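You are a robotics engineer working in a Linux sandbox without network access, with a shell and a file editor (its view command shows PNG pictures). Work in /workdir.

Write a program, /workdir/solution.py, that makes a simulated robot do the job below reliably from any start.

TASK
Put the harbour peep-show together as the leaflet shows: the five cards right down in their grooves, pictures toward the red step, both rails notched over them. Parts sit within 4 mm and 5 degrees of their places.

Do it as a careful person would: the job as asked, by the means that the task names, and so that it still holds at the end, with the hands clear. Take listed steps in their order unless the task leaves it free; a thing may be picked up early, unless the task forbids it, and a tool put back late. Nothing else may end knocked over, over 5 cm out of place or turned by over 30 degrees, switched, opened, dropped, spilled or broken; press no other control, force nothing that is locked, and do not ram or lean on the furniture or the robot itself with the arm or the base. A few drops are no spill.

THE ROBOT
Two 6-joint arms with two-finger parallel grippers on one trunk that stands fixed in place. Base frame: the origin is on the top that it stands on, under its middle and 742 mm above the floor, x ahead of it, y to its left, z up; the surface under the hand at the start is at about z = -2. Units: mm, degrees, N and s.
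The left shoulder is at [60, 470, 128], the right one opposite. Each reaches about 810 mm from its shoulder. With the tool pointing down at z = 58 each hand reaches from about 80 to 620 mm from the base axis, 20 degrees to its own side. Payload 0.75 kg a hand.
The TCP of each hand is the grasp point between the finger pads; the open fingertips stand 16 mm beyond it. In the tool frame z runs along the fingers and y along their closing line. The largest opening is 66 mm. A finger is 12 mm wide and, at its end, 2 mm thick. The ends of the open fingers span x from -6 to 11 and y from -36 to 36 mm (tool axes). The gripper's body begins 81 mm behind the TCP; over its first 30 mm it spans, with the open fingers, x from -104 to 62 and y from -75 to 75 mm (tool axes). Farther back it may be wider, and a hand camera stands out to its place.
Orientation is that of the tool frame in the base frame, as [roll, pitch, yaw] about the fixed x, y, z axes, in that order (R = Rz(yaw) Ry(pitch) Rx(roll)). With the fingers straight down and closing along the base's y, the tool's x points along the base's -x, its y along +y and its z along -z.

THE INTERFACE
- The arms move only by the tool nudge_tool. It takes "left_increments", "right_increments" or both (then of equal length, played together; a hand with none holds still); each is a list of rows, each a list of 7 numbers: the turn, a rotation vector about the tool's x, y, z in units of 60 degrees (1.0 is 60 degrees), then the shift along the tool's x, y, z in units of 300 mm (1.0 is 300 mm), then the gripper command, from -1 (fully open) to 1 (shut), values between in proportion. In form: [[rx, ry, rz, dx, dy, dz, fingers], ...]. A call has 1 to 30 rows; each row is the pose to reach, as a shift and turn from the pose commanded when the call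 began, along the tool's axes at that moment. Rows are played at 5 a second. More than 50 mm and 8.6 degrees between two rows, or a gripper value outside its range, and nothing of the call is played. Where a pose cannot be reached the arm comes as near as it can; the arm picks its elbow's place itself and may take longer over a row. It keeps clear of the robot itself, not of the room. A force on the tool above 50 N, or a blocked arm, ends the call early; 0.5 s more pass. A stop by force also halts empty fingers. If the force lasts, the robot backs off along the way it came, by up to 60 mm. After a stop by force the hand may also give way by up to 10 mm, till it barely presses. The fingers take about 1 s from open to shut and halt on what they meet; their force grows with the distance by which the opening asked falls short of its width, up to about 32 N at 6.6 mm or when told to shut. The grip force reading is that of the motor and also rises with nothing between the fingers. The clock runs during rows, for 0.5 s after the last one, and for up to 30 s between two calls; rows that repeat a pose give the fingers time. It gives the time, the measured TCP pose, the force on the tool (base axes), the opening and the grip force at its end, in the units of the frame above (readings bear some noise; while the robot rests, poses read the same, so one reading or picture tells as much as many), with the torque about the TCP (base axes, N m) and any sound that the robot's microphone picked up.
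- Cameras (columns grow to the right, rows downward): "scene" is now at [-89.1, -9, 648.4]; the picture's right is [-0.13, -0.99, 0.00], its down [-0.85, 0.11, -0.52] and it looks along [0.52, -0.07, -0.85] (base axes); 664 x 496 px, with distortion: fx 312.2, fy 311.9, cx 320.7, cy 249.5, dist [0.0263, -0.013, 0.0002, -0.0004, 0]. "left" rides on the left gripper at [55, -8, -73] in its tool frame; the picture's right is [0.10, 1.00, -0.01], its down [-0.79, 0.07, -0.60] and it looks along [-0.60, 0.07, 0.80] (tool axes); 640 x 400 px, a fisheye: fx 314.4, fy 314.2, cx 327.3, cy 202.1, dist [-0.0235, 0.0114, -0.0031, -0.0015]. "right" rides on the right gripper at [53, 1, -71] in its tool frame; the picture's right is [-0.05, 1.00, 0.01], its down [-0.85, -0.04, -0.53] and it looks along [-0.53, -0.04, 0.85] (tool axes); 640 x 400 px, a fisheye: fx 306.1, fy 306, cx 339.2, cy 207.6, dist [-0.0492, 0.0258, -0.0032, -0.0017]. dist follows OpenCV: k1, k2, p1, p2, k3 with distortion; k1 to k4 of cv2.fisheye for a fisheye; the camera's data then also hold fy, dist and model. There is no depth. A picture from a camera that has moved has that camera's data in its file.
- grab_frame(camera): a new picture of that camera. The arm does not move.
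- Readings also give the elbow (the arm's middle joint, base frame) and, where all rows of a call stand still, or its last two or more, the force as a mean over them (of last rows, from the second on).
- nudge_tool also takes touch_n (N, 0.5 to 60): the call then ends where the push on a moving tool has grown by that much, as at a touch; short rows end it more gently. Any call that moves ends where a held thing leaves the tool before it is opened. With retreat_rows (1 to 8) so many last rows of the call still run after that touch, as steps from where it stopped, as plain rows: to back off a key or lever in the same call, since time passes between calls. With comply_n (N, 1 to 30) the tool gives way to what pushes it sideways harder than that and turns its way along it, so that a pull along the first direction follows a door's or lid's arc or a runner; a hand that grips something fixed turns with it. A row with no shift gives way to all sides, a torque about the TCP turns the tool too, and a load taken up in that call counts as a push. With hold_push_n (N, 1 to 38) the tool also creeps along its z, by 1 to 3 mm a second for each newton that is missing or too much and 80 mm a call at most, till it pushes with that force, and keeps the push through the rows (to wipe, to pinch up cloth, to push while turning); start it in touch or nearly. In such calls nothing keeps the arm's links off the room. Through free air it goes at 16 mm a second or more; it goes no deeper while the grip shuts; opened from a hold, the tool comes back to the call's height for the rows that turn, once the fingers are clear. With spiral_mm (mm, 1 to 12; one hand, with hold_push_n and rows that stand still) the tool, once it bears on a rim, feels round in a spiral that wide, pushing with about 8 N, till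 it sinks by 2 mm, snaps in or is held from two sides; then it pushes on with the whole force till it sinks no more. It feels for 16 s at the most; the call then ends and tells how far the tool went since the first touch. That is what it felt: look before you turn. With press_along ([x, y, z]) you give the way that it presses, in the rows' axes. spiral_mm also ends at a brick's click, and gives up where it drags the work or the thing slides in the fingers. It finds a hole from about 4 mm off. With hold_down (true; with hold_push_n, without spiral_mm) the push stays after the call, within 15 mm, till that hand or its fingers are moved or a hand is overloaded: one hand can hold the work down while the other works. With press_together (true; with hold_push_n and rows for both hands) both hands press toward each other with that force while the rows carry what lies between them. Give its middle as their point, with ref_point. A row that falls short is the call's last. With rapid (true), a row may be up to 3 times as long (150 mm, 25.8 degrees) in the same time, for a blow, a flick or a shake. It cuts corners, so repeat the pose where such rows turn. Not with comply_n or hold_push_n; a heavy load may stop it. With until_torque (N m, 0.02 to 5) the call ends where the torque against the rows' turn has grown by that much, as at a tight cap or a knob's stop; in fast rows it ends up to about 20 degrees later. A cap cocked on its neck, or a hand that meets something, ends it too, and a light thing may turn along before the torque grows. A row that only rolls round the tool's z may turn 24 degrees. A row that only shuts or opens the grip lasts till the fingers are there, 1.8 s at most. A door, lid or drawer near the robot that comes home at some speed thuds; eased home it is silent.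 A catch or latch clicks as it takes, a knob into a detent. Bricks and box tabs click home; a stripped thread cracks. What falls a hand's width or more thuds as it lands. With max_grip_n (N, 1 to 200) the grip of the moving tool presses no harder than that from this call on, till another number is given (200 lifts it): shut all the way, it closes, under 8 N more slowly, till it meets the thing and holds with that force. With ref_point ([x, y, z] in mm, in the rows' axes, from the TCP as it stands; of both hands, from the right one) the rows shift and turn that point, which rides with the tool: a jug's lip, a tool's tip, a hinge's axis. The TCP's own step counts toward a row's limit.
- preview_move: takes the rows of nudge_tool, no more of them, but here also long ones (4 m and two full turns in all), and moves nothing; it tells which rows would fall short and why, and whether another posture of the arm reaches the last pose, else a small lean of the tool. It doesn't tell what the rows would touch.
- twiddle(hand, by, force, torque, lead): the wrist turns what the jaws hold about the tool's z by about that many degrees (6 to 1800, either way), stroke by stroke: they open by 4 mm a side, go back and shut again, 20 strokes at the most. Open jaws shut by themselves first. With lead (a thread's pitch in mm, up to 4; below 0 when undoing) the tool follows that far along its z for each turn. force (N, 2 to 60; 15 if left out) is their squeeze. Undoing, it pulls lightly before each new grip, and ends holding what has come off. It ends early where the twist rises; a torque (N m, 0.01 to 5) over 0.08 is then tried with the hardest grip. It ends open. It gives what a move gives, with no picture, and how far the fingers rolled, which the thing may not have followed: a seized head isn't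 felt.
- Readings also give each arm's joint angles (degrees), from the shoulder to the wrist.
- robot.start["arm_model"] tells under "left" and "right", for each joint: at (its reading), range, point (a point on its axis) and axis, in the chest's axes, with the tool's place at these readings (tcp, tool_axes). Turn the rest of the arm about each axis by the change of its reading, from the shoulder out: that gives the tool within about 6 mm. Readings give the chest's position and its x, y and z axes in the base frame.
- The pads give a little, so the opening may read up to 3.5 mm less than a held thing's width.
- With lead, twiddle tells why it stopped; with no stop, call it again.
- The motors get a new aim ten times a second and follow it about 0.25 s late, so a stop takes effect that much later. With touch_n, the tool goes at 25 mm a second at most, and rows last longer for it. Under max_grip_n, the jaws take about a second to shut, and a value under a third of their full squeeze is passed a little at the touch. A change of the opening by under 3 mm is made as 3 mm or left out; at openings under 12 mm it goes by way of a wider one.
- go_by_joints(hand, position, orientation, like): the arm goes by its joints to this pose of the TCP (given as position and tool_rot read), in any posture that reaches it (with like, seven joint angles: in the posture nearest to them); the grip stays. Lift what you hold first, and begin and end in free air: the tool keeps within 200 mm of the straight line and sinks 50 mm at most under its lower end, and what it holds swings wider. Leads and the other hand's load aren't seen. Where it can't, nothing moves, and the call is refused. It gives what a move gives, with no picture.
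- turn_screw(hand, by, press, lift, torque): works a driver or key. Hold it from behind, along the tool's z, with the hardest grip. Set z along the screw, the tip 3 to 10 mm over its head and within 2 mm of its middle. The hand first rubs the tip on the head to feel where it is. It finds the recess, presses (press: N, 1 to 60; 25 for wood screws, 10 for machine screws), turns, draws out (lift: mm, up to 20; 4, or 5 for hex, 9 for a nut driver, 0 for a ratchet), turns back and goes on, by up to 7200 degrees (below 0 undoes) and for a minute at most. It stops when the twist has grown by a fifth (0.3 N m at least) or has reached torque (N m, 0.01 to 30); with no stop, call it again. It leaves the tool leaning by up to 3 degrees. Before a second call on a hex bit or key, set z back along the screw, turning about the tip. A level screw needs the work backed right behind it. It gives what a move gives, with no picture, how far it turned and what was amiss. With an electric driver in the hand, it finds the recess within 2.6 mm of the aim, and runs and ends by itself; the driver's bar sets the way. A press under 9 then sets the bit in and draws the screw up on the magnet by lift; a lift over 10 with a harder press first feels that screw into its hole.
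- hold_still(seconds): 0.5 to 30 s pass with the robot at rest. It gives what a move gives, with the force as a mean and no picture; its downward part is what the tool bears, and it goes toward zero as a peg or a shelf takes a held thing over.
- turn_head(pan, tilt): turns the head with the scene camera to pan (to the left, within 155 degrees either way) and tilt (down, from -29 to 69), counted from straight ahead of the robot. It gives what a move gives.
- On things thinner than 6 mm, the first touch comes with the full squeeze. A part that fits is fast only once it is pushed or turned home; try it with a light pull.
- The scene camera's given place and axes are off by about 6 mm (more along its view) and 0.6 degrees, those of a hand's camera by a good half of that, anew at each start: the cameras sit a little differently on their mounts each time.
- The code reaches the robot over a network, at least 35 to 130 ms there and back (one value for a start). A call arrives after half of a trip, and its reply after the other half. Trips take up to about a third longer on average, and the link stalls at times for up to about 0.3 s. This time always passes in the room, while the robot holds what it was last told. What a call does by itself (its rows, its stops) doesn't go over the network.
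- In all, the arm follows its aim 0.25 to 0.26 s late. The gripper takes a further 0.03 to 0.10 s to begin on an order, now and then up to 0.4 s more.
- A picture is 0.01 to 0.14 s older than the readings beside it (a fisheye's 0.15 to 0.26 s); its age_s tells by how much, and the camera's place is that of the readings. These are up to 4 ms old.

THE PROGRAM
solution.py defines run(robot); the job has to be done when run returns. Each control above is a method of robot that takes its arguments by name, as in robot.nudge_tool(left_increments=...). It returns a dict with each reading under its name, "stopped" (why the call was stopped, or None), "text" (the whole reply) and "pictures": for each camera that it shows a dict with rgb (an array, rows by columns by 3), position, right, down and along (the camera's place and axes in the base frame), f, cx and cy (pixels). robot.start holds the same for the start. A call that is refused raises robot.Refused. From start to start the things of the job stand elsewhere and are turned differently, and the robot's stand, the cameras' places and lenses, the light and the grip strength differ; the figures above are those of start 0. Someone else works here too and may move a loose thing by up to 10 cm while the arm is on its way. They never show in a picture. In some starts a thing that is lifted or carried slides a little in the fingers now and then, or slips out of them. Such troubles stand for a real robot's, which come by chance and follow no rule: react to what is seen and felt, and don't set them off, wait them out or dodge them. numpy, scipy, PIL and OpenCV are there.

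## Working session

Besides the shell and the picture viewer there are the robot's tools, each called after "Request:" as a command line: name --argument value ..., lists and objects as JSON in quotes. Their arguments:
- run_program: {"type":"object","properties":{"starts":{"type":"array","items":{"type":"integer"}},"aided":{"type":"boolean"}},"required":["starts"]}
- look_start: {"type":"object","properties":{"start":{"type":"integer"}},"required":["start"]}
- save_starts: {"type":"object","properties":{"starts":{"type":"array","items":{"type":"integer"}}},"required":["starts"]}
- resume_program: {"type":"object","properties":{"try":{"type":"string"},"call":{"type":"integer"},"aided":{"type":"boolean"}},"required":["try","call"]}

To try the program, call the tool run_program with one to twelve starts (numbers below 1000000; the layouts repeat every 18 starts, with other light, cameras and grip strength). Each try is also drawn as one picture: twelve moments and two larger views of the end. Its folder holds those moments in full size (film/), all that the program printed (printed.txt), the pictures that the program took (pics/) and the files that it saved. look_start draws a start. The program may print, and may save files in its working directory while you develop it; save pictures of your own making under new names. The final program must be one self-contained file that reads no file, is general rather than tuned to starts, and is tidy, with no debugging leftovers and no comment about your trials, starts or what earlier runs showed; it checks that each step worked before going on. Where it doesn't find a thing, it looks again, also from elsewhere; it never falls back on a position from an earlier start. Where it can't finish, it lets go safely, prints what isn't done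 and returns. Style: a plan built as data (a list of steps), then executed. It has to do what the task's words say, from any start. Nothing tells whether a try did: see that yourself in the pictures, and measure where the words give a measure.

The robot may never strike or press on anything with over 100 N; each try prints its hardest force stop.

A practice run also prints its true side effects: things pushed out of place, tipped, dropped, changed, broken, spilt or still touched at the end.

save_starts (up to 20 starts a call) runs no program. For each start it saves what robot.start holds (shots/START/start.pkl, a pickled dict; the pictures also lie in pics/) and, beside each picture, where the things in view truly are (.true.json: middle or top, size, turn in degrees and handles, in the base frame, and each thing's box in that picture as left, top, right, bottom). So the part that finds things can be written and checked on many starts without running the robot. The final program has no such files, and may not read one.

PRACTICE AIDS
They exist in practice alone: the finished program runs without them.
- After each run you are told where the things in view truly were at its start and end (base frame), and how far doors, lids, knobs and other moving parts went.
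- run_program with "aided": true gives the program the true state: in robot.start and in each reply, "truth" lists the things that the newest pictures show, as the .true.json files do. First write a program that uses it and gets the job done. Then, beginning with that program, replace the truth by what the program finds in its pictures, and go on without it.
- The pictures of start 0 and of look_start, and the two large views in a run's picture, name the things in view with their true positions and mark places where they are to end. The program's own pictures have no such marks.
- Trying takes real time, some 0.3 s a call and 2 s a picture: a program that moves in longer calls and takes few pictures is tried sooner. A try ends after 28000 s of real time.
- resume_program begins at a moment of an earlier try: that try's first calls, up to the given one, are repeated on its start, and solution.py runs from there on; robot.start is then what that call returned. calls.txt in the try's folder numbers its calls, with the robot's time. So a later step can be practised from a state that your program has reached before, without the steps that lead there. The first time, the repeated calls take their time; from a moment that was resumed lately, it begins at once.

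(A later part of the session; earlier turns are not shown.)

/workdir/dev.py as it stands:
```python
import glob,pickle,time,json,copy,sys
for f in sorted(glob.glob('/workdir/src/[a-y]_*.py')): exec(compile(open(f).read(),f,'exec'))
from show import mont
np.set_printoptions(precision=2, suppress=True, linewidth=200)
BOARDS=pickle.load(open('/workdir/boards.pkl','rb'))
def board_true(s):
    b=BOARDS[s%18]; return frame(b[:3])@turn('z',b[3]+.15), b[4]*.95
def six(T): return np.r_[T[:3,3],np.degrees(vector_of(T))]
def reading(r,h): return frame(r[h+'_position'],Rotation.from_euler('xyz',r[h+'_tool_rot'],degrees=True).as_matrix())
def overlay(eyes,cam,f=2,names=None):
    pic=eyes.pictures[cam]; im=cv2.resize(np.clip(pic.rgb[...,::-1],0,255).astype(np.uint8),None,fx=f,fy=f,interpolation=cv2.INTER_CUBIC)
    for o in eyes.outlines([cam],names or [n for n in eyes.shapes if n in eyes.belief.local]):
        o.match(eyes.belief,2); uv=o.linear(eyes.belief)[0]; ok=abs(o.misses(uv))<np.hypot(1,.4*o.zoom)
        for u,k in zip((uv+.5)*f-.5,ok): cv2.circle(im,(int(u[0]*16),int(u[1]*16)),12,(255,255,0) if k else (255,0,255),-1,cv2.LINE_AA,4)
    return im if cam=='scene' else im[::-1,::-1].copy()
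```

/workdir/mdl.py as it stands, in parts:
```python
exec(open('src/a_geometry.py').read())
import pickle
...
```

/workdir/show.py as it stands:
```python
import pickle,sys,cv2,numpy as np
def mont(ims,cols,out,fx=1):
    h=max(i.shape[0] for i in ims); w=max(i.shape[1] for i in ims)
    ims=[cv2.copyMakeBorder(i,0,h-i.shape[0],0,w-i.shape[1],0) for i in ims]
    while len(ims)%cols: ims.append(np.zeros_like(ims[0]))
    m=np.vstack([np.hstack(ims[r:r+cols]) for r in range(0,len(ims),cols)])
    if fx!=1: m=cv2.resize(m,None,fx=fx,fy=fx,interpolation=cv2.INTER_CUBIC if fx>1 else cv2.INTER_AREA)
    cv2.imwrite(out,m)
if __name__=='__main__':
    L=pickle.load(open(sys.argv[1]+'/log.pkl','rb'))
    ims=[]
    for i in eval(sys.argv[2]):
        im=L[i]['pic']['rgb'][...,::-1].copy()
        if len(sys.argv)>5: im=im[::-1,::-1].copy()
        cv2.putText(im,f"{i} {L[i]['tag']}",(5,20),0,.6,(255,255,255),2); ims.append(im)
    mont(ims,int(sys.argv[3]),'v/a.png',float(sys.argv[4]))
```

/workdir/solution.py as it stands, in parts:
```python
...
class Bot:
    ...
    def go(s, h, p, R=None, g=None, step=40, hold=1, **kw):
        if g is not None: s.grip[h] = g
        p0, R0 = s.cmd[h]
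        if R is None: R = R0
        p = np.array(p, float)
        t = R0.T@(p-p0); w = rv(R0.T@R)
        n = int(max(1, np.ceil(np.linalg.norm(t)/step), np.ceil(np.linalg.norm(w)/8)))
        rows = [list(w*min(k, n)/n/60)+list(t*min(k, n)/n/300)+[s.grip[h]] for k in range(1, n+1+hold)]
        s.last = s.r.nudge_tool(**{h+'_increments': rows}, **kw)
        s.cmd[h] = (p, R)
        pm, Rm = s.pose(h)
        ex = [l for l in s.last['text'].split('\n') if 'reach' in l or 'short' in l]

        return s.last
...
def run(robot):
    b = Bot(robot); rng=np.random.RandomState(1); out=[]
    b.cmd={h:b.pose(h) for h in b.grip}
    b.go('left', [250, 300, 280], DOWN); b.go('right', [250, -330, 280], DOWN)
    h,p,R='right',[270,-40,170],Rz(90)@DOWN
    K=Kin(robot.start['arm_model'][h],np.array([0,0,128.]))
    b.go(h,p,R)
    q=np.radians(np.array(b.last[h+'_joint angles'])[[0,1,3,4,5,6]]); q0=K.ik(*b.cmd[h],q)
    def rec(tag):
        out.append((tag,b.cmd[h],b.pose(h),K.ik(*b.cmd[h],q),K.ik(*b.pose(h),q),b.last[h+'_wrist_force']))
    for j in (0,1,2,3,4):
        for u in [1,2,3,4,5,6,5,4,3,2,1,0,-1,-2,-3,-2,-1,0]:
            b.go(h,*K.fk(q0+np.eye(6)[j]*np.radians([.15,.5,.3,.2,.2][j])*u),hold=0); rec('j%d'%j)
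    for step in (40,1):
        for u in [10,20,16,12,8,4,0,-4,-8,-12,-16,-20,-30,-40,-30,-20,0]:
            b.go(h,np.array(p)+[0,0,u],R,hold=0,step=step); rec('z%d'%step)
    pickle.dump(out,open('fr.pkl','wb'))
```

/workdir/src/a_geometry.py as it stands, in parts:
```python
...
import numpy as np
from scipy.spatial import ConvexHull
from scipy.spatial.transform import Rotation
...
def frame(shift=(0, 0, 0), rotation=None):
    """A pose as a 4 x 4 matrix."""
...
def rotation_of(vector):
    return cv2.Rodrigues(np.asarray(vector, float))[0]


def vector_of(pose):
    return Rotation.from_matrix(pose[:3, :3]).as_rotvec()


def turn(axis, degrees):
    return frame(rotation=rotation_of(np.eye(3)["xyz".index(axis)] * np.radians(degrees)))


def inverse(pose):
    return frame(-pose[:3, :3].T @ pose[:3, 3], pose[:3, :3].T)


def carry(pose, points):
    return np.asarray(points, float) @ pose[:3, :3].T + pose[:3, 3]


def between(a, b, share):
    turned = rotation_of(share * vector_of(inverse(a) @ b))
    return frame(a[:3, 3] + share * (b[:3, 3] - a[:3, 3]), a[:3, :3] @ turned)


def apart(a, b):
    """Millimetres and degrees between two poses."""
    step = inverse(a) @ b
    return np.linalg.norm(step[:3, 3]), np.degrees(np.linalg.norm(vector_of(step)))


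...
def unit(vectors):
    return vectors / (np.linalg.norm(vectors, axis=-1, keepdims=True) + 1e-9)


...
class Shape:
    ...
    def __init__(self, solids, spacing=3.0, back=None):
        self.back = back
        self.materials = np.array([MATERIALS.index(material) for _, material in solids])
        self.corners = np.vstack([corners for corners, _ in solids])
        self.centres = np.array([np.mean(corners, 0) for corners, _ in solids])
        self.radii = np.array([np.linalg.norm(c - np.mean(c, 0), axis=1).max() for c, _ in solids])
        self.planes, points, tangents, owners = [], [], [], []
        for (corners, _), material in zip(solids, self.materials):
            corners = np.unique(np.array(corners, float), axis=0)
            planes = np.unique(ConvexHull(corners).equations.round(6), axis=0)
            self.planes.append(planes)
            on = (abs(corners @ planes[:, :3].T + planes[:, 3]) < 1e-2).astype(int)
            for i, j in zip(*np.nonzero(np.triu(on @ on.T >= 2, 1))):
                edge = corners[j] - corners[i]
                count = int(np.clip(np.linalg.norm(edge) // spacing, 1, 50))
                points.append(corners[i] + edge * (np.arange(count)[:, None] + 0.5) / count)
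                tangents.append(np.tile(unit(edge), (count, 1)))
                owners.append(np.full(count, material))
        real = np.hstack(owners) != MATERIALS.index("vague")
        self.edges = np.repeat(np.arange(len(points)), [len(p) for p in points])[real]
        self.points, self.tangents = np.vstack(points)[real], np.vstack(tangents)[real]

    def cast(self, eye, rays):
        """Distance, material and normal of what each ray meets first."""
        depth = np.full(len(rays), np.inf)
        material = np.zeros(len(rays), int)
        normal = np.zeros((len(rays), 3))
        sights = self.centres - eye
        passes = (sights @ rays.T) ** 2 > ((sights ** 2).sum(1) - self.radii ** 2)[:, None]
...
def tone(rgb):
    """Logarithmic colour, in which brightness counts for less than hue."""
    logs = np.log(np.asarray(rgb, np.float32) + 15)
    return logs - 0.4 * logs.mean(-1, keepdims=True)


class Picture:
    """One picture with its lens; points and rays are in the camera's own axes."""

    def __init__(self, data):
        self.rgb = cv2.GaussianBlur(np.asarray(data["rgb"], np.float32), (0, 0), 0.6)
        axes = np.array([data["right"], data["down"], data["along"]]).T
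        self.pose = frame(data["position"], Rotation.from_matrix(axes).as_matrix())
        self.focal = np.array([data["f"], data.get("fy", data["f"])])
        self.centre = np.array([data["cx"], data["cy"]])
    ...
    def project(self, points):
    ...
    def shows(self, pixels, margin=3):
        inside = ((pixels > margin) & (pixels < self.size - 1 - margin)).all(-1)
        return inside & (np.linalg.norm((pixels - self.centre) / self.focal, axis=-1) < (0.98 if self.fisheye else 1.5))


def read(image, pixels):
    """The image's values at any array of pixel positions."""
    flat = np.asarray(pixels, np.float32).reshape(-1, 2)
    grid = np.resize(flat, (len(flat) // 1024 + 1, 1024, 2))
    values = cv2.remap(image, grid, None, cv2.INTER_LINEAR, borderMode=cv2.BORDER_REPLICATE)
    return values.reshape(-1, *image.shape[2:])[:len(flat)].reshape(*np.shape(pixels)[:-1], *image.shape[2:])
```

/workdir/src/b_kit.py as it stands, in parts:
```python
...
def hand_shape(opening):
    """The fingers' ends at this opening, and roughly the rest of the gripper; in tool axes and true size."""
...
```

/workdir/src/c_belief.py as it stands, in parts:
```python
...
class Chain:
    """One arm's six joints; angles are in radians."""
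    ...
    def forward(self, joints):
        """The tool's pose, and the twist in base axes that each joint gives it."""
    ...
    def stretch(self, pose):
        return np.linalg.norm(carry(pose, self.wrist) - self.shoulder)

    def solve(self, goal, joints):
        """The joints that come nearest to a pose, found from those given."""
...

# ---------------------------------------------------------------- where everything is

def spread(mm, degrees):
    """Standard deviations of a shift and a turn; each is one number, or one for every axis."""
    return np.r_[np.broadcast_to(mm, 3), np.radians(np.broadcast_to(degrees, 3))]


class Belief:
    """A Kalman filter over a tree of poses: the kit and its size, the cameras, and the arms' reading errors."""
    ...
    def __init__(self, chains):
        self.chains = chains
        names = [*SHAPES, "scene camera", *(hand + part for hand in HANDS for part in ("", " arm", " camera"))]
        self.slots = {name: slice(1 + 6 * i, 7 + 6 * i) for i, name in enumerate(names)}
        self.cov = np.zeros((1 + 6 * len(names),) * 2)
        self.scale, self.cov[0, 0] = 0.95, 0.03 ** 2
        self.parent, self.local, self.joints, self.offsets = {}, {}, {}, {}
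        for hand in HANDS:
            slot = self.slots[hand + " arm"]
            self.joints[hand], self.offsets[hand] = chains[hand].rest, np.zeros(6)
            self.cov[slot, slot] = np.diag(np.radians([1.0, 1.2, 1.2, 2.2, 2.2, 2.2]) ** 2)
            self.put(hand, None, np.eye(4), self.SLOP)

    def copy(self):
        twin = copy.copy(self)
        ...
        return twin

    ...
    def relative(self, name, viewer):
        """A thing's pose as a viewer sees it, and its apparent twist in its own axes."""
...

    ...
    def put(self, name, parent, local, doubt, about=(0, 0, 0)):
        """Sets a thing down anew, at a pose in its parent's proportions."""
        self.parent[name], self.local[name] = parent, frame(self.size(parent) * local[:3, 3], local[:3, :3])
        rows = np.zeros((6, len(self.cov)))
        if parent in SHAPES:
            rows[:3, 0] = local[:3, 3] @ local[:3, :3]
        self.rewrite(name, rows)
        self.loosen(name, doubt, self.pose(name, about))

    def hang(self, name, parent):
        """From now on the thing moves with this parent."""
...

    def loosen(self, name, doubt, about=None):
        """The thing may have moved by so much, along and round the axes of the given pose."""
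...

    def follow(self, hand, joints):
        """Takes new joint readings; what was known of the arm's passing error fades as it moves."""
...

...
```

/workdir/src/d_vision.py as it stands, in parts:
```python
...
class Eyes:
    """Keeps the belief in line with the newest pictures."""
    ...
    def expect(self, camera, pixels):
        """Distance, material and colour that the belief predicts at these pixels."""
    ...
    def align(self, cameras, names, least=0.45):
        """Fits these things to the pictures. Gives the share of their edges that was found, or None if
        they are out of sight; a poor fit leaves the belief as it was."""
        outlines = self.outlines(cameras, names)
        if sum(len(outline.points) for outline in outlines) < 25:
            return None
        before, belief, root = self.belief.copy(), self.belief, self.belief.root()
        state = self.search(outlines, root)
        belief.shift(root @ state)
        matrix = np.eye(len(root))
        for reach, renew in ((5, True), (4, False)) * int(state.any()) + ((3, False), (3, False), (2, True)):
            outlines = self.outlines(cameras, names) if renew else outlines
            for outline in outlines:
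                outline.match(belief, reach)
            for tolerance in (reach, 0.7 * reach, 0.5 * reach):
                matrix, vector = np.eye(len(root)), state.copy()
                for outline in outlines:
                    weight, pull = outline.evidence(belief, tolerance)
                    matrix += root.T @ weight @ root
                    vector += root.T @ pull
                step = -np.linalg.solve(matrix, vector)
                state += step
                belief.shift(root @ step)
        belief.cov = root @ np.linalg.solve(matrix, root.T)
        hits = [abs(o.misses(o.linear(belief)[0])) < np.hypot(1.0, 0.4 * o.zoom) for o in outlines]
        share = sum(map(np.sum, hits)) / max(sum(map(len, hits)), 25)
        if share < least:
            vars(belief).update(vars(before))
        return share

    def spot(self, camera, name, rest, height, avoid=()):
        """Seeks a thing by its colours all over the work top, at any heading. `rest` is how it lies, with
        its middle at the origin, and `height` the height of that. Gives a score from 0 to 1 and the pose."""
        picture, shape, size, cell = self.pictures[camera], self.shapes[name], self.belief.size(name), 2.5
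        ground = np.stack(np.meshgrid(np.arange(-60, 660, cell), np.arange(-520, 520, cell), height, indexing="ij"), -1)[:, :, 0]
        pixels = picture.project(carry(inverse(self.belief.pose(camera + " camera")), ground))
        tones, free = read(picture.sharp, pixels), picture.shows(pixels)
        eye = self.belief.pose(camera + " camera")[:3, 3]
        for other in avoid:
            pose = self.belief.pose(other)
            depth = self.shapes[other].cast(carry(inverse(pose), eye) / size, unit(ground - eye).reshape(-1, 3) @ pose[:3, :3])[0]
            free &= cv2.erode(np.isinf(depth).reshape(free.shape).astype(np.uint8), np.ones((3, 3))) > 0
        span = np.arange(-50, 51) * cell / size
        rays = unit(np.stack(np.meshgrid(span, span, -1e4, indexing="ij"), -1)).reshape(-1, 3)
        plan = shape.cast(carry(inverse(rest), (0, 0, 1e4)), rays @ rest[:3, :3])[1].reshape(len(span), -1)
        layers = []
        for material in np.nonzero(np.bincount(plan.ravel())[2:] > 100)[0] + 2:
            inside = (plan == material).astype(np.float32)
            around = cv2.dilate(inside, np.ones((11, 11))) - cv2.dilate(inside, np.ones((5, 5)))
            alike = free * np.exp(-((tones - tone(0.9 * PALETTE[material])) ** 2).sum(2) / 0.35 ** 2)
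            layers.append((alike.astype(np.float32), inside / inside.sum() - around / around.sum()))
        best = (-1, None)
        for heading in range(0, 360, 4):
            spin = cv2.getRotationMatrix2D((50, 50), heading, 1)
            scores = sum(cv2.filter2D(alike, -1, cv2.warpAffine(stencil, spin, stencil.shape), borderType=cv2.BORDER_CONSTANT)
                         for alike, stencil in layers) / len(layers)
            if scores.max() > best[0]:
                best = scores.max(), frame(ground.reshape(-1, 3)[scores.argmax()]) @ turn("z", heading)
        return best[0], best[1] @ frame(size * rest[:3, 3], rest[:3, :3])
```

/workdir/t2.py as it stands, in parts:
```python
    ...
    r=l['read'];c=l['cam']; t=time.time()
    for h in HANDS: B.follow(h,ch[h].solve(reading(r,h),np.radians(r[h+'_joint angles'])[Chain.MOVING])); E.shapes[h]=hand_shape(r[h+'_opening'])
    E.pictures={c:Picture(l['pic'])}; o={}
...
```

View /workdir/v/a.png

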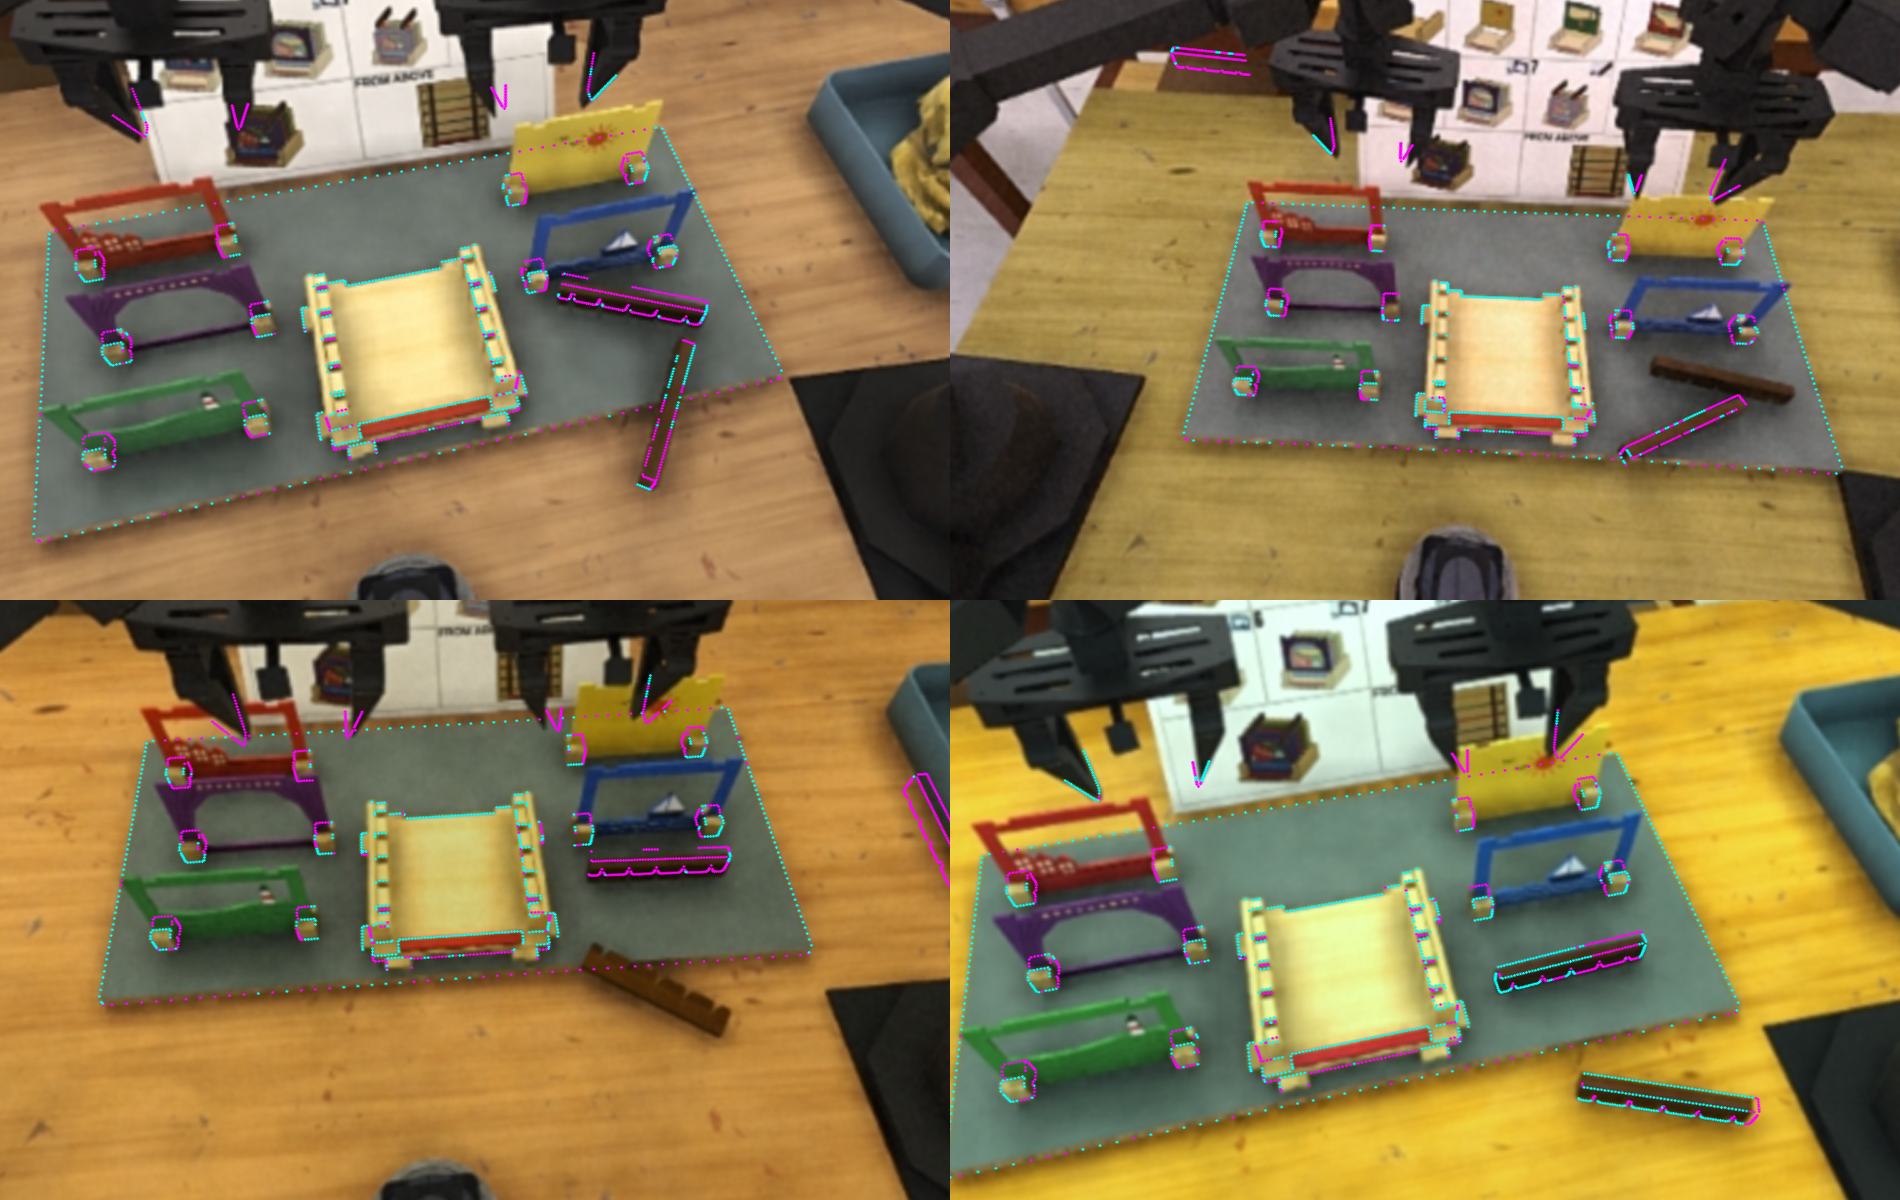

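```bash
cd /workdir && python3 - <<'E'
s=open('src/d_vision.py').read()
a=s.index('    def spot(')
s=s[:a]+'''    def colouring(self, cameras, name):
        """How well the pictures show the thing's colours where it should be seen, from 0 to 1."""
        scores = []
        for camera in cameras:
            picture = self.pictures[camera]
            places = carry(self.belief.relative(name, camera + " camera")[0], self.belief.scale * self.shapes[name].filling)
            pixels = picture.project(places)
            depth, material, colour = self.expect(camera, pixels)
            seen = picture.shows(pixels) & (material > 2) & (depth > np.linalg.norm(places, axis=1) - 12)
            scores += list(alike(read(picture.sharp, pixels), colour)[seen & (read(picture.black, pixels) < 0.5)])
        return np.sum(scores) / max(len(scores), 20)

    def spot(self, camera, name, rest, height, count=4):
        """Seeks a thing by its colours all over the work top, at any heading. `rest` is how it lies, with
        its middle at the origin, and `height` the height of that. Gives the likeliest poses with their scores."""
        picture, size, cell = self.pictures[camera], self.belief.scale, 2.5
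        ground = np.stack(np.meshgrid(np.arange(-60, 660, cell), np.arange(-520, 520, cell), height, indexing="ij"), -1)[:, :, 0]
        pixels = picture.project(carry(inverse(self.belief.pose(camera + " camera")), ground))
        tones, known = read(picture.sharp, pixels), self.expect(camera, pixels)[1]
        span = np.arange(-50, 51) * cell / size
        rays = unit(np.stack(np.meshgrid(span, span, -1e4, indexing="ij"), -1)).reshape(-1, 3)
        plan = self.shapes[name].cast(carry(inverse(rest), (0, 0, 1e4)), rays @ rest[:3, :3])[1].reshape(len(span), -1)
        layers = []
        for material in np.nonzero(np.bincount(plan.ravel())[2:] > 100)[0] + 2:
            inside = (plan == material).astype(np.float32)
            around = cv2.dilate(inside, np.ones((13, 13))) - cv2.dilate(inside, np.ones((7, 7)))
            new = picture.shows(pixels) & (cv2.dilate((known == material).astype(np.uint8), np.ones((3, 3))) == 0)
            layers.append((np.float32(new * alike(tones, 0.9 * PALETTE[material])),
                           inside / inside.sum() - 1.5 * around / around.sum()))
        headings, scores, found = np.arange(0, 360, 4), [], []
        for heading in headings:
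            spin = cv2.getRotationMatrix2D((50, 50), float(heading), 1)
            scores.append(sum(cv2.filter2D(image, -1, cv2.warpAffine(stencil, spin, stencil.shape))
                              for image, stencil in layers) / len(layers))
        headings, scores = headings[np.argmax(scores, 0)], np.max(scores, 0)
        for _ in range(count):
            best = np.unravel_index(scores.argmax(), scores.shape)
            found.append((scores[best], frame(ground[best]) @ turn("z", headings[best]) @ scaled(rest, size)))
            scores[np.linalg.norm(ground - ground[best], axis=2) < 45] = -1
        return found
'''
open('src/d_vision.py','w').write(s)
s=open('src/a_geometry.py').read()
s=s.replace('''def inverse(pose):''','''def scaled(pose, size):
    return frame(size * pose[:3, 3], pose[:3, :3])


def inverse(pose):''')
s=s.replace('''class Picture:''','''def alike(tones, rgb):
    return np.exp(-((tones - tone(rgb)) ** 2).sum(-1) / 0.45 ** 2)


class Picture:''')
s=s.replace('''        self.points, self.tangents = np.vstack(points)[real], np.vstack(tangents)[real]
''','''        self.points, self.tangents = np.vstack(points)[real], np.vstack(tangents)[real]
        scatter = np.random.default_rng(0).uniform(self.corners.min(0), self.corners.max(0), (800, 3))
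        self.filling = scatter[self.distance(scatter) < 0]

    def distance(self, points):
        """Roughly how far the points lie outside."""
        return np.min([(points @ planes[:, :3].T + planes[:, 3]).max(-1) for planes in self.planes], 0)
''')
open('src/a_geometry.py','w').write(s)
s=open('src/c_belief.py').read()
s=s.replace("frame(self.size(parent) * local[:3, 3], local[:3, :3])","scaled(local, self.size(parent))")
s=s.replace('''

# ---------------------------------------------------------------- where''','''
    def posture(self, goal):
        """The joints for a pose, with the elbow up and the wrist not flipped."""
        now, then = (carry(pose, self.wrist) - self.shoulder for pose in (self.tool, goal))
        swing = np.angle(complex(*then[:2]) / complex(*now[:2])) * self.axes[0, 2]
        joints = np.r_[self.rest[0] + swing, np.radians([10, 75, 0, 90, 0])]
        pose, twists = self.forward(joints)
        joints[5] = vector_of(goal @ inverse(pose)) @ twists[3:, 5]
        return (self.solve(goal, joints) + np.pi) % (2 * np.pi) - np.pi

    def strain(self, goal):
        """How awkward a pose is for the arm: below 1 if easy, 100 or more if it can't be taken."""
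        if self.stretch(goal) > 592:
            return 100.0
        joints = self.posture(goal)
        room = np.degrees(np.minimum(joints - self.limits[:, 0], self.limits[:, 1] - joints))
        if room.min() < 5 or joints[4] < np.radians(12) or max(apart(self.forward(joints)[0], goal)) > 1:
            return 100.0
        return (max(self.stretch(goal) - 545, 0) / 30) ** 2 + (np.maximum(1 - room / 20, 0) ** 2).sum() + 0.08 * joints[5] ** 2


# ---------------------------------------------------------------- where''')
open('src/c_belief.py','w').write(s)
E
cat > t4.py <<'E'
from dev import *
L=pickle.load(open('runs/004_start0/log.pkl','rb')); P=pickle.load(open('poses3.pkl','rb')); TB,s=board_true(0)
def ray(k,uv):
    T=TB@scaled(P[k],s); r=Picture(L[k]['pic']).rays(np.array([uv],float))[0]; return T[:3,3],T[:3,:3]@r
def onz(k,uv,z):
    o,d=ray(k,uv); return o+d*(z-o[2])/d[2]
for uv in [(305,362),(277,388),(334,390),(305,420)]: print(onz(0,uv,0),onz(0,uv,40))
for uv in [(502,135),(545,95),(545,178)]: print(onz(5,uv,0),onz(5,uv,40))
L3=pickle.load(open('runs/003_start0/log.pkl','rb'))
for i,l in enumerate(L3): print(i,l['cam'],l['tag'],l['read']['right_position'],l['read']['right_tool_rot'])
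E
export OMP_NUM_THREADS=1 OPENBLAS_NUM_THREADS=1; python3 t4.py; cat lf.py; python3 - <<'E'
import json,pickle,numpy as np
B=pickle.load(open('boards.pkl','rb'))
for k in range(18):
    t=[x for x in json.load(open(f'shots/{k}/pics/000_scene.true.json'))['things'] if 'leaflet' in x['name']][0]
    b=B[k]; a=np.radians(b[3]); d=np.array(t['centre'])-b[:3]
    print(k,np.round(b,2),round(d[0]*np.cos(a)+d[1]*np.sin(a)),round(-d[0]*np.sin(a)+d[1]*np.cos(a)),t['size'],t['yaw']+90,t['foot_top_z'])
E
```

```text
[55.57 -6.62  0.  ] [46.69 -7.02 40.  ]
[14.99 51.75  0.  ] [ 8.59 47.78 40.  ]
[ -2.97 -56.47   0.  ] [ -8.27 -53.82  40.  ]
[-45.63   3.99   0.  ] [-48.32   2.94  40.  ]
[52.94  2.33  0.  ] [77.95 -8.69 40.  ]
[  2.4  -54.18   0.  ] [ 34.28 -57.52  40.  ]
[-31.62  50.31   0.  ] [ 4.88 32.77 40.  ]
0 scene  [252.6, -329.0, 281.0] [179.9, -0.2, -179.9]
1 right leaflet [427.3, -95.0, 192.3] [-180.0, 19.9, 179.8]
2 right leaflet [469.6, -87.3, 265.1] [179.8, 20.3, -179.9]
3 right leaflet [449.0, -38.8, 221.0] [179.9, 20.1, -180.0]
4 right leaflet [449.0, -38.7, 221.1] [179.9, 20.1, -180.0]
5 right leaflet [448.3, -37.7, 220.1] [179.8, 20.1, -180.0]
6 right leaflet [447.5, -37.1, 219.8] [179.9, 20.0, -180.0]
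7 right stage [267.5, -23.3, 149.3] [177.7, -23.6, -179.1]
8 right stage [229.7, -26.1, 94.3] [-177.8, -1.8, -179.9]
9 right stage [227.9, -23.7, 145.6] [-179.6, -0.3, -90.3]
10 right stage [231.5, -20.5, 118.5] [-179.2, 2.1, -90.0]
11 right stage [232.2, 7.6, 77.8] [179.9, -0.3, -89.6]
12 right stage [231.5, 49.7, 151.4] [179.9, 0.0, -90.1]
13 scene  [231.5, 49.7, 151.4] [179.9, 0.0, -90.1]
import pickle,json,numpy as np,cv2
from geo import *; from show import mont
ims=[]
for s in range(18):
    d=pickle.load(open(f'shots/{s}/start.pkl','rb')); c=d['pictures']['scene']
    t=[x for x in json.load(open(f'shots/{s}/pics/000_scene.true.json'))['things'] if 'leaflet' in x['name']][0]
    a=np.radians(t['yaw']); ex=np.array([np.cos(a),np.sin(a),0]); ey=np.array([-np.sin(a),np.cos(a),0])
    up=(ey*140+np.array([0,0,265]))/300
    u,v=np.meshgrid(np.arange(-230,230,1.5),np.arange(170,-170,-1.5))
    P=np.array(t['centre'])-ey*25+u[...,None]*ex+v[...,None]*up
    m=proj(c,P).astype(np.float32)
    ims.append(cv2.remap(c['rgb'][...,::-1].copy(),m[...,0],m[...,1],cv2.INTER_CUBIC))
mont(ims,6,'v/a.png')
0 [230.85 -23.1   11.34   5.23   1.  ] 328 -1 [420.0, 193.0, 265.0] 3.0 [-2.0, 263.0]
1 [249.84 -33.7    9.31   1.2    1.01] 326 -24 [420.0, 193.0, 265.0] 1.0 [-4.0, 261.0]
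2 [261.41 -77.14  11.49  -4.93   1.02] 329 0 [420.0, 193.0, 265.0] -5.0 [-2.0, 263.0]
3 [297.28 -84.28  12.44  -0.89   1.02] 329 1 [420.0, 193.0, 265.0] -1.0 [-1.0, 264.0]
4 [273.69 -34.71   8.82  -5.74   0.98] 325 8 [420.0, 193.0, 265.0] -3.0 [-4.0, 261.0]
5 [231.25 -25.76   3.82   5.01   1.02] 336 -24 [420.0, 193.0, 265.0] 5.0 [-10.0, 255.0]
6 [305.13 -45.63   8.19  -1.8    0.98] 327 1 [420.0, 193.0, 265.0] -2.0 [-5.0, 261.0]
7 [288.84 -49.89  11.06   5.63   0.98] 333 82 [420.0, 193.0, 265.0] 6.0 [-2.0, 263.0]
8 [263.   -67.16   8.04  -6.1    0.98] 324 33 [420.0, 193.0, 265.0] -7.0 [-5.0, 260.0]
9 [217.68 -14.47   4.22   4.39   1.01] 337 4 [420.0, 193.0, 265.0] 5.0 [-9.0, 256.0]
10 [261.15 -61.28  13.17  -5.68   0.99] 328 25 [420.0, 193.0, 265.0] -7.0 [0.0, 265.0]
11 [270.59 -31.97  10.71   0.57   0.97] 323 -70 [420.0, 193.0, 265.0] 1.0 [-2.0, 263.0]
12 [227.3  -35.95  10.1    4.54   0.99] 327 1 [420.0, 193.0, 265.0] 5.0 [-3.0, 262.0]
13 [290.88 -41.03  13.01  -6.99   1.04] 329 1 [420.0, 193.0, 265.0] -7.0 [-1.0, 264.0]
14 [229.74 -54.16   9.22  -2.12   1.01] 328 0 [420.0, 193.0, 265.0] -2.0 [-4.0, 261.0]
15 [281.42 -39.53   9.13  -1.5    0.98] 331 -12 [420.0, 193.0, 265.0] -3.0 [-4.0, 261.0]
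16 [235.43   1.07   7.29   2.78   1.02] 330 -72 [420.0, 193.0, 265.0] 4.0 [-6.0, 259.0]
17 [264.54 -33.39  10.01   5.39   1.04] 330 0 [420.0, 193.0, 265.0] 5.0 [-4.0, 261.0]
```

View /workdir/runs/004_start0/film/03_39s.png

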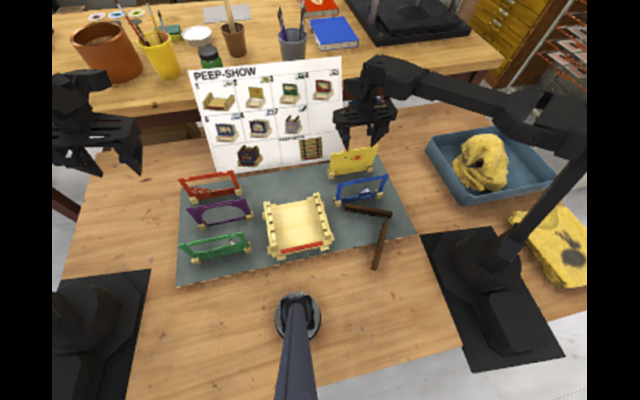

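```bash
cd /workdir && cat > src/e_rig.py <<'E'
# ---------------------------------------------------------------- moving and looking

class Trouble(Exception):
    """Something did not go as it should."""


class Rig:
    """Moves the hands to true poses in spite of the joints' friction, and takes the pictures."""

    PLAY = np.radians([0.15, 1.1, 0.38, 0.14, 0.22, 0.14])

    def __init__(self, robot):
        self.robot = robot
        self.chains = {hand: Chain(robot.start, hand) for hand in HANDS}
        self.belief = Belief(self.chains)
        self.eyes = Eyes(self.belief)
        self.read, self.opening = {}, {}
        self.note(robot.start)
        self.command, self.gap = dict(self.read), dict(self.opening)
        self.trim = {hand: np.radians([0, -0.5, 0, 0, 0, 0]) for hand in HANDS}
        self.slack = {hand: np.zeros(6) for hand in HANDS}
        for hand in HANDS:
            mount = inverse(self.read[hand]) @ Picture(robot.start["pictures"][hand]).pose
            self.belief.put(hand + " camera", hand, mount, spread(3, 0.35))
        self.mount_head(robot.start["pictures"]["scene"])

    def mount_head(self, data):
        self.belief.put("scene camera", None, Picture(data).pose, spread((5, 5, 8), 0.6))

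    def turn_head(self, pan, tilt):
        self.note(self.robot.turn_head(pan=float(pan), tilt=float(tilt)))
        self.mount_head(self.robot.grab_frame(camera="scene")["pictures"]["scene"])

    def note(self, reply):
        for hand, chain in self.chains.items():
            rotation = Rotation.from_euler("xyz", reply[hand + "_tool_rot"], degrees=True).as_matrix()
            self.read[hand], self.opening[hand] = frame(reply[hand + "_position"], rotation), reply[hand + "_opening"]
            self.belief.follow(hand, chain.solve(self.read[hand], np.radians(reply[hand + "_joint angles"])[chain.MOVING]))

    def look(self, *cameras):
        """Takes pictures and places their cameras against the board; gives those that could be placed."""
        self.eyes.shapes.update({hand: hand_shape(self.opening[hand]) for hand in HANDS})
        self.eyes.pictures = {c: Picture(self.robot.grab_frame(camera=c)["pictures"][c]) for c in cameras}
        for hand in HANDS:
            if hand in cameras and self.gap[hand] > 25:
                self.eyes.align([hand], [hand], least=0.7)
        if "stage" not in self.belief.local:
            return []
        self.belief.loosen("stage", spread((0.3, 0.3, 0), (0, 0, 0.2)))
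        self.belief.loosen("scene camera", spread(0.1, 0.02))
        return [camera for camera in cameras if self.eyes.align([camera], ["board", "stage"], least=0.4) >= 0.4]

    def path(self, hand, goal, count):
        """Poses to command along a straight line, each ahead of its place by the joints' friction."""
        chain, offsets = self.chains[hand], self.belief.offsets[hand]
        goal = goal @ inverse(self.belief.local[hand])
        first, last = self.belief.joints[hand] + offsets, chain.posture(goal)
        start, joints, poses = chain.forward(first)[0], first, []
        for share in 0.5 - 0.5 * np.cos(np.pi * np.arange(1, count + 1) / count):
            pose, guess = between(start, goal, share), first + share * (last - first)
            if abs(last - first).max() > 0.7:
                pose[:3, :3] = chain.forward(guess)[0][:3, :3]
            before, joints = joints, chain.solve(pose, guess) if chain.stretch(pose) < 598 else guess
            self.slack[hand] = np.clip(self.slack[hand] + (joints - before) / np.radians(0.04), -1, 1)
            poses.append(chain.forward(joints - offsets + self.trim[hand] + self.PLAY * self.slack[hand])[0])
        return poses, joints - offsets

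    def play(self, paths):
        """Commands these poses, row by row and both hands together."""
        rows = [{hand: self.command[hand] for hand in paths}]
        for poses in zip(*paths.values()):
            last, row = rows[-1], dict(zip(paths, poses))
            parts = 1 + int(max((np.array(apart(last[hand], row[hand])) / (48, 8.2)).max() for hand in paths))
            rows += [{hand: between(last[hand], row[hand], (i + 1) / parts) for hand in paths} for i in range(parts)]
        for begin in range(1, len(rows), 20):
            increments = {}
            for hand in paths:
                steps = [inverse(self.command[hand]) @ row[hand] for row in rows[begin:begin + 20]]
                fingers = np.clip(1 - self.gap[hand] / 33, -1, 1)
                increments[hand + "_increments"] = [
                    np.r_[np.degrees(vector_of(step)) / 60, step[:3, 3] / 300, fingers].tolist() for step in steps]
            reply = self.robot.nudge_tool(**increments)
            self.command.update(rows[begin:begin + 20][-1])
            self.note(reply)
            if reply["stopped"] or "short by" in reply["text"]:
                for hand in paths:
                    self.command[hand] = self.chains[hand].forward(self.belief.joints[hand] + self.trim[hand])[0]
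                raise Trouble(f"a move ended early ({reply['stopped'] or 'out of reach'})")

    def move(self, goals, pace=40.0, free=True):
        """Takes each hand straight to its goal, by at most `pace` mm a row. What a move through free air
        misses is allowed for from then on."""
        count = 2
        for hand, goal in goals.items():
            mm, degrees = apart(self.belief.pose(hand), goal)
            swing = np.degrees(abs(self.chains[hand].posture(goal) - self.belief.joints[hand] - self.belief.offsets[hand]))
            count = max(count, int(1.6 * max(mm, 5.5 * degrees, 4 * swing.max()) / pace) + 2)
        paths = {hand: self.path(hand, goal, count) for hand, goal in goals.items()}
        self.play({hand: poses + poses[-1:] for hand, (poses, _) in paths.items()})
        if free:
            for hand, (_, joints) in paths.items():
                self.trim[hand] += 0.8 * np.clip(joints - self.belief.joints[hand], -0.06, 0.06)

    def grip(self, hand, gap):
        self.gap[hand] = gap
        self.play({hand: [self.command[hand]] * 3})

    def within_reach(self, hand, pose):
        """The pose, leant toward the shoulder as far as it takes to reach it."""
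        axis = unit(np.cross((0, 0, 1), self.chains[hand].shoulder - pose[:3, 3]))
        poses = [frame(pose[:3, 3], rotation_of(axis * lean) @ pose[:3, :3]) for lean in np.radians(range(0, 65, 5))]
        return next((pose for pose in poses if self.chains[hand].strain(pose) < 3), poses[-1])
E
python3 - <<'E'
s=open('/workdir/src/d_vision.py').read()
s=s.replace('''Gives the share of their edges that was found, or None if
        they are out of sight; a poor fit leaves the belief as it was."""''','''Gives the share of their edges that was found; a poor fit
        leaves the belief as it was."""''').replace("            return None\n        before","            return 0.0\n        before")
open('/workdir/src/d_vision.py','w').write(s)
E
cat > src/g_job.py <<'E'
# ---------------------------------------------------------------- the job

DOWN = turn("y", 180)
FINGER_END = np.array([3.5, 0, 16.0])
SIDE = {"left": 1, "right": -1}
OTHER = {"left": "right", "right": "left"}
CAMERAS = ("left", "right", "scene")


def raised(pose, height):
    return frame((0, 0, height)) @ pose


class Job:
    def __init__(self, robot):
        self.rig = Rig(robot)
        self.belief, self.eyes, self.chains = self.rig.belief, self.rig.eyes, self.rig.chains
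        self.order = ["yellow", "green", "red", "blue", "purple"]

    def lookout(self, hand, y=0.0, height=175.0):
        """Where a hand waits, with its camera on the stage."""
        pose = self.belief.pose("stage", (GROOVES[2], y, 0)) @ turn("z", -65 * SIDE[hand])
        return self.rig.within_reach(hand, pose @ frame((-210, 0, height)) @ turn("y", -25) @ DOWN)

    def find_stage(self):
        rig, belief, eyes = self.rig, self.belief, self.eyes
        rig.look(*CAMERAS)
        for _, pose in eyes.spot("scene", "stage", frame((0, 0, -18)), 25):
            belief.put("board", None, pose, spread((9, 7, 6), (0.1, 0.1, 2.5)))
            belief.put("stage", "board", np.eye(4), spread((0.6, 0.6, 0.1), (0.05, 0.05, 0.4)))
            if eyes.align(["scene"], ["board", "stage"], least=0.4) >= 0.4:
                break
        rig.move({hand: self.lookout(hand, height=200) for hand in HANDS})
        cameras = rig.look(*CAMERAS)
        scores = np.zeros((5, 5))
        for i, card in enumerate(CARDS):
            for j, holder in enumerate(HOLDERS):
                belief.put(card, "board", frame((*holder, 0)), spread(0, 0))
                scores[i, j] = eyes.colouring(cameras, card)
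            del belief.local[card]
        for card, j in zip(CARDS, linear_sum_assignment(-scores)[1]):
            belief.put(card, "board", frame((*HOLDERS[j], 0)), spread((0.3, 2, 0.2), (0.1, 1.5, 0.2)))
        for card in CARDS:
            eyes.align(cameras, [card])
        for rail in RAILS:
            self.find_rail(rail, cameras)

    def find_rail(self, rail, cameras):
        belief, eyes = self.belief, self.eyes
        belief.local.pop(rail, None)
        for _, pose in eyes.spot("scene", rail, frame((0, 0, -16)), belief.pose("board")[2, 3] + 13):
            belief.put(rail, None, pose, spread((4, 5, 5), (5, 3, 3)), about=(0, 0, 16))
            belief.hang(rail, "board")
            if eyes.align(cameras, [rail], least=0.55) >= 0.55:
                return
        raise Trouble("no rail")

    def grips(self, part):
        size = self.belief.scale
        if part in CARDS:
            ends = [(0, size * CARD_TOP - 9, 13, lean) for lean in range(-40, 41, 10)]
        else:
            ends = [(size * y, size * RAIL_TOP - 11, 4, lean) for y in (-14, 14) for lean in (-15, 0, 15)]
        for y, z, beyond, lean in ends:
            for way in (-90, 90):
                yield (lean / 25) ** 2, (frame((0, y, z)) @ turn("x", lean) @ turn("z", way) @ DOWN
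                                         @ frame((0, 0, beyond) - FINGER_END))

    def choose(self, part, place):
        pose, goal = self.belief.pose(part), self.goal(place)
        options = []
        for hand, chain in self.chains.items():
            for cost, grip in self.grips(part):
                for spin in (0, 180) if part in RAILS else (0,):
                    end = goal @ turn("z", spin) @ grip
                    strain = max(chain.strain(pose @ grip), chain.strain(raised(pose @ grip, 40))) + chain.strain(raised(end, 55))
                    options.append((cost + strain + 0.01 * max(0, -SIDE[hand] * pose[1, 3]), hand, grip, place @ turn("z", spin)))
        return min(options, key=lambda option: option[0])[1:]

    def goal(self, place):
        return self.belief.pose("stage") @ scaled(place, self.belief.scale)

    def aloft(self, hand, pose, height):
        return self.rig.within_reach(hand, raised(pose, self.belief.pose("board")[2, 3] + height - pose[2, 3]))

    def pick(self, part, hand, grip, place):
        rig, belief, eyes = self.rig, self.belief, self.eyes
        rig.gap[hand] = 36
        rig.move({hand: self.aloft(hand, belief.pose(part) @ grip, 175), OTHER[hand]: self.lookout(OTHER[hand], place[1, 3])})
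        for height in (60, 30):
            rig.move({hand: raised(belief.pose(part) @ grip, height)})
            cameras = rig.look(hand)
            belief.loosen(part, spread(0.5, 0.5))
            if eyes.align(cameras, [part]) < 0.45:
                raise Trouble(f"the {part} is not where it was")
        rig.move({hand: belief.pose(part) @ grip}, pace=15)
        rig.grip(hand, 0)
        if rig.opening[hand] < 0.5:
            print("empty?")
        self.clamp(part, hand)

    def clamp(self, part, hand):
        """The part now sits flat between the pads."""
        belief = self.belief
        local = inverse(belief.pose(hand)) @ belief.pose(part)
        normal = local[:3, 0] * np.sign(local[1, 0])
        local = frame(rotation=rotation_of(np.cross(normal, (0, 1, 0)))) @ local
        local[1, 3] = 0
        belief.put(part, hand, local, spread(0, 0))
        belief.loosen(part, spread((1, 0.7, 1), (0.7, 1, 0.7)), belief.pose(hand))

    def watch(self, part, hand):
        cameras = self.rig.look(*CAMERAS)
        self.belief.loosen(part, spread((1, 0.1, 1), (0.15, 1.5, 0.15)), self.belief.pose(hand))
        if self.eyes.align(cameras, [part], least=0.35) < 0.35:
            raise Trouble(f"the {part} is not in the hand")

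    def bring(self, part, hand, place, height, **how):
        self.rig.move({hand: raised(self.goal(place), height) @ inverse(self.belief.local[part])}, **how)

    def miss(self, part, place):
        """How far the two ends of the part's lower edge are from their places."""
        ends = np.array([(0, -66, 0), (0, 66, 0)])
        return carry(inverse(self.goal(place)) @ self.belief.pose(part), ends) - ends

    def fit(self, part, place, depth, carrying):
        rig, belief, eyes = self.rig, self.belief, self.eyes
        hand, grip, place = self.choose(part, place)
        self.pick(part, hand, grip, place)
        rig.move({hand: raised(belief.pose(hand), 40)}, pace=20, free=False)
        rig.move({hand: self.aloft(hand, belief.pose(hand), carrying)})
        rig.move({hand: self.aloft(hand, self.goal(place) @ inverse(belief.local[part]), carrying)})
        self.bring(part, hand, place, depth + 20, pace=25)
        self.watch(part, hand)
        for height in (9, 5, 4, 3):
            self.bring(part, hand, place, depth + height, pace=8)
            self.watch(part, hand)
            if abs(self.miss(part, place)[:, :2]).max() < 0.8:
                break
        self.bring(part, hand, place, depth - 10, pace=5, free=False)
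        self.watch(part, hand)
        self.bring(part, hand, place, -6, pace=8, free=False)
        self.watch(part, hand)
        belief.hang(part, "stage")
        rig.grip(hand, 16 if part in CARDS else 28)
        rig.move({hand: raised(belief.pose(hand), 50)}, pace=20)
        belief.loosen(part, spread(1.5, 1))
        eyes.align(rig.look(*CAMERAS), [part])
        print(part, self.miss(part, place).round(1).tolist())
        rig.gap[hand] = 66
        rig.move({hand: self.lookout(hand)})


def run(robot):
    job = Job(robot)
    job.find_stage()
    for card, x in zip(job.order, GROOVES):
        job.fit(card, frame((x, 0, FLOOR)), job.belief.scale * (WALL_TOP - FLOOR), 240)
    for rail, y in zip(RAILS, (-NOTCH_Y, NOTCH_Y)):
        job.find_rail(rail, job.rig.look(*CAMERAS))
        job.fit(rail, frame((GROOVES[2], y, FLOOR + NOTCH_FLOOR - RAIL_TEETH)) @ turn("z", 90), 17, 185)
E
sed -i 's/^from scipy.spatial import ConvexHull/from scipy.optimize import linear_sum_assignment\nfrom scipy.spatial import ConvexHull/' src/a_geometry.py
cat > src/z_debug.py <<'E'


# ================================================================ development only
import pickle, traceback, time
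np.set_printoptions(precision=2, suppress=True, linewidth=220)
_LOG, _LOOKS, _N = [], [], [0]
def _six(T): return np.r_[T[:3, 3], np.degrees(vector_of(T))].round(1)
def _say(*a): _LOG.append(' '.join(str(x) for x in a))
def _wrap(cls, name):
    def deco(f):
        old = getattr(cls, name); setattr(cls, name, lambda self, *a, **k: f(old, self, *a, **k))
    return deco
@_wrap(Rig, 'note')
def _(old, s, r):
    s.last = r; old(s, r)
    extra = [l for l in r['text'].split('\n') if any(w in l.lower() for w in ('sound', 'heard', 'thud', 'short', 'stop', 'slip', 'clear'))]
    if r['stopped'] or extra: _say('   !!', r['t'], r['stopped'], extra)
@_wrap(Rig, 'move')
def _(old, s, goals, **k):
    try: old(s, goals, **k)
    finally:
        for h, g in goals.items():
            p = s.belief.pose(h)
            _say(f"  mv t{s.last['t']:.0f}", h[0], g[:3, 3].round(0), 'err', (p - g)[:3, 3].round(1), np.degrees(vector_of(p @ inverse(g))).round(1), 'F', s.last[h + '_wrist_force'], 'o', s.opening[h], 'trim', np.degrees(s.trim[h]).round(1), k or '')
@_wrap(Rig, 'grip')
def _(old, s, h, g):
    p = s.belief.pose(h); old(s, h, g); _say('  grip', h, g, '->', s.opening[h], s.last[h + '_grip_force'], _six(inverse(p) @ s.belief.pose(h)))
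@_wrap(Picture, '__init__')
def _(old, s, d):
    old(s, d); s.data = dict(d, rgb=cv2.imencode('.png', np.asarray(d['rgb']))[1])
@_wrap(Rig, 'look')
def _(old, s, *c):
    _say(' LOOK', len(_LOOKS), c); before = vars(s.belief.copy()); before.pop('chains')
    try: return old(s, *c)
    finally: _LOOKS.append(dict(belief=before, opening=dict(s.opening), gap=dict(s.gap), pics={k: p.data for k, p in s.eyes.pictures.items()}))
@_wrap(Eyes, 'align')
def _(old, s, cams, names, **k):
    n = names[-1]; ref = cams[0] + ' camera' if n in HANDS + ('stage',) else s.belief.parent[n]
    a = inverse(s.belief.pose(ref)) @ s.belief.pose(n); r = old(s, cams, names, **k)
    d = _six(inverse(a) @ inverse(s.belief.pose(ref)) @ s.belief.pose(n))
    if n in HANDS + ('stage',): _LOG[-1] += f' | {cams[0][0]}:{n[0]} {r:.2f} {np.linalg.norm(d[:3]):.1f}'
    else: _say('   al', n, f'{r:.2f}', d)
    return r
@_wrap(Job, 'miss')
def _(old, s, part, *a):
    r = old(s, part, *a); _say('   miss', part, r.round(1).tolist()); return r
_run = run
def run(robot):
    t = time.process_time()
    try: _run(robot)
    except Exception: print(traceback.format_exc()[-700:]); _say(traceback.format_exc())
    print('cpu', round(time.process_time() - t), 'looks', len(_LOOKS))
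    open('log.txt', 'w').write('\n'.join(_LOG) + '\n')
    pickle.dump(dict(start={k: v for k, v in robot.start.items() if k != 'pictures'}, looks=_LOOKS), open('looks.pkl', 'wb'))
E
cat > build.sh <<'E'
#!/bin/bash
cd /workdir
python3 - "$1" <<'P'
import glob,sys
fs=sorted(glob.glob('src/[a-y]_*.py' if sys.argv[1]=='final' else 'src/[a-z]_*.py'))
open('solution.py','w').write('\n\n\n'.join(open(f).read().strip('\n') for f in fs)+'\n')
P
python3 -c "import solution" && wc -l solution.py
E
chmod +x build.sh; ./build.sh
```

```text
988 solution.py
```

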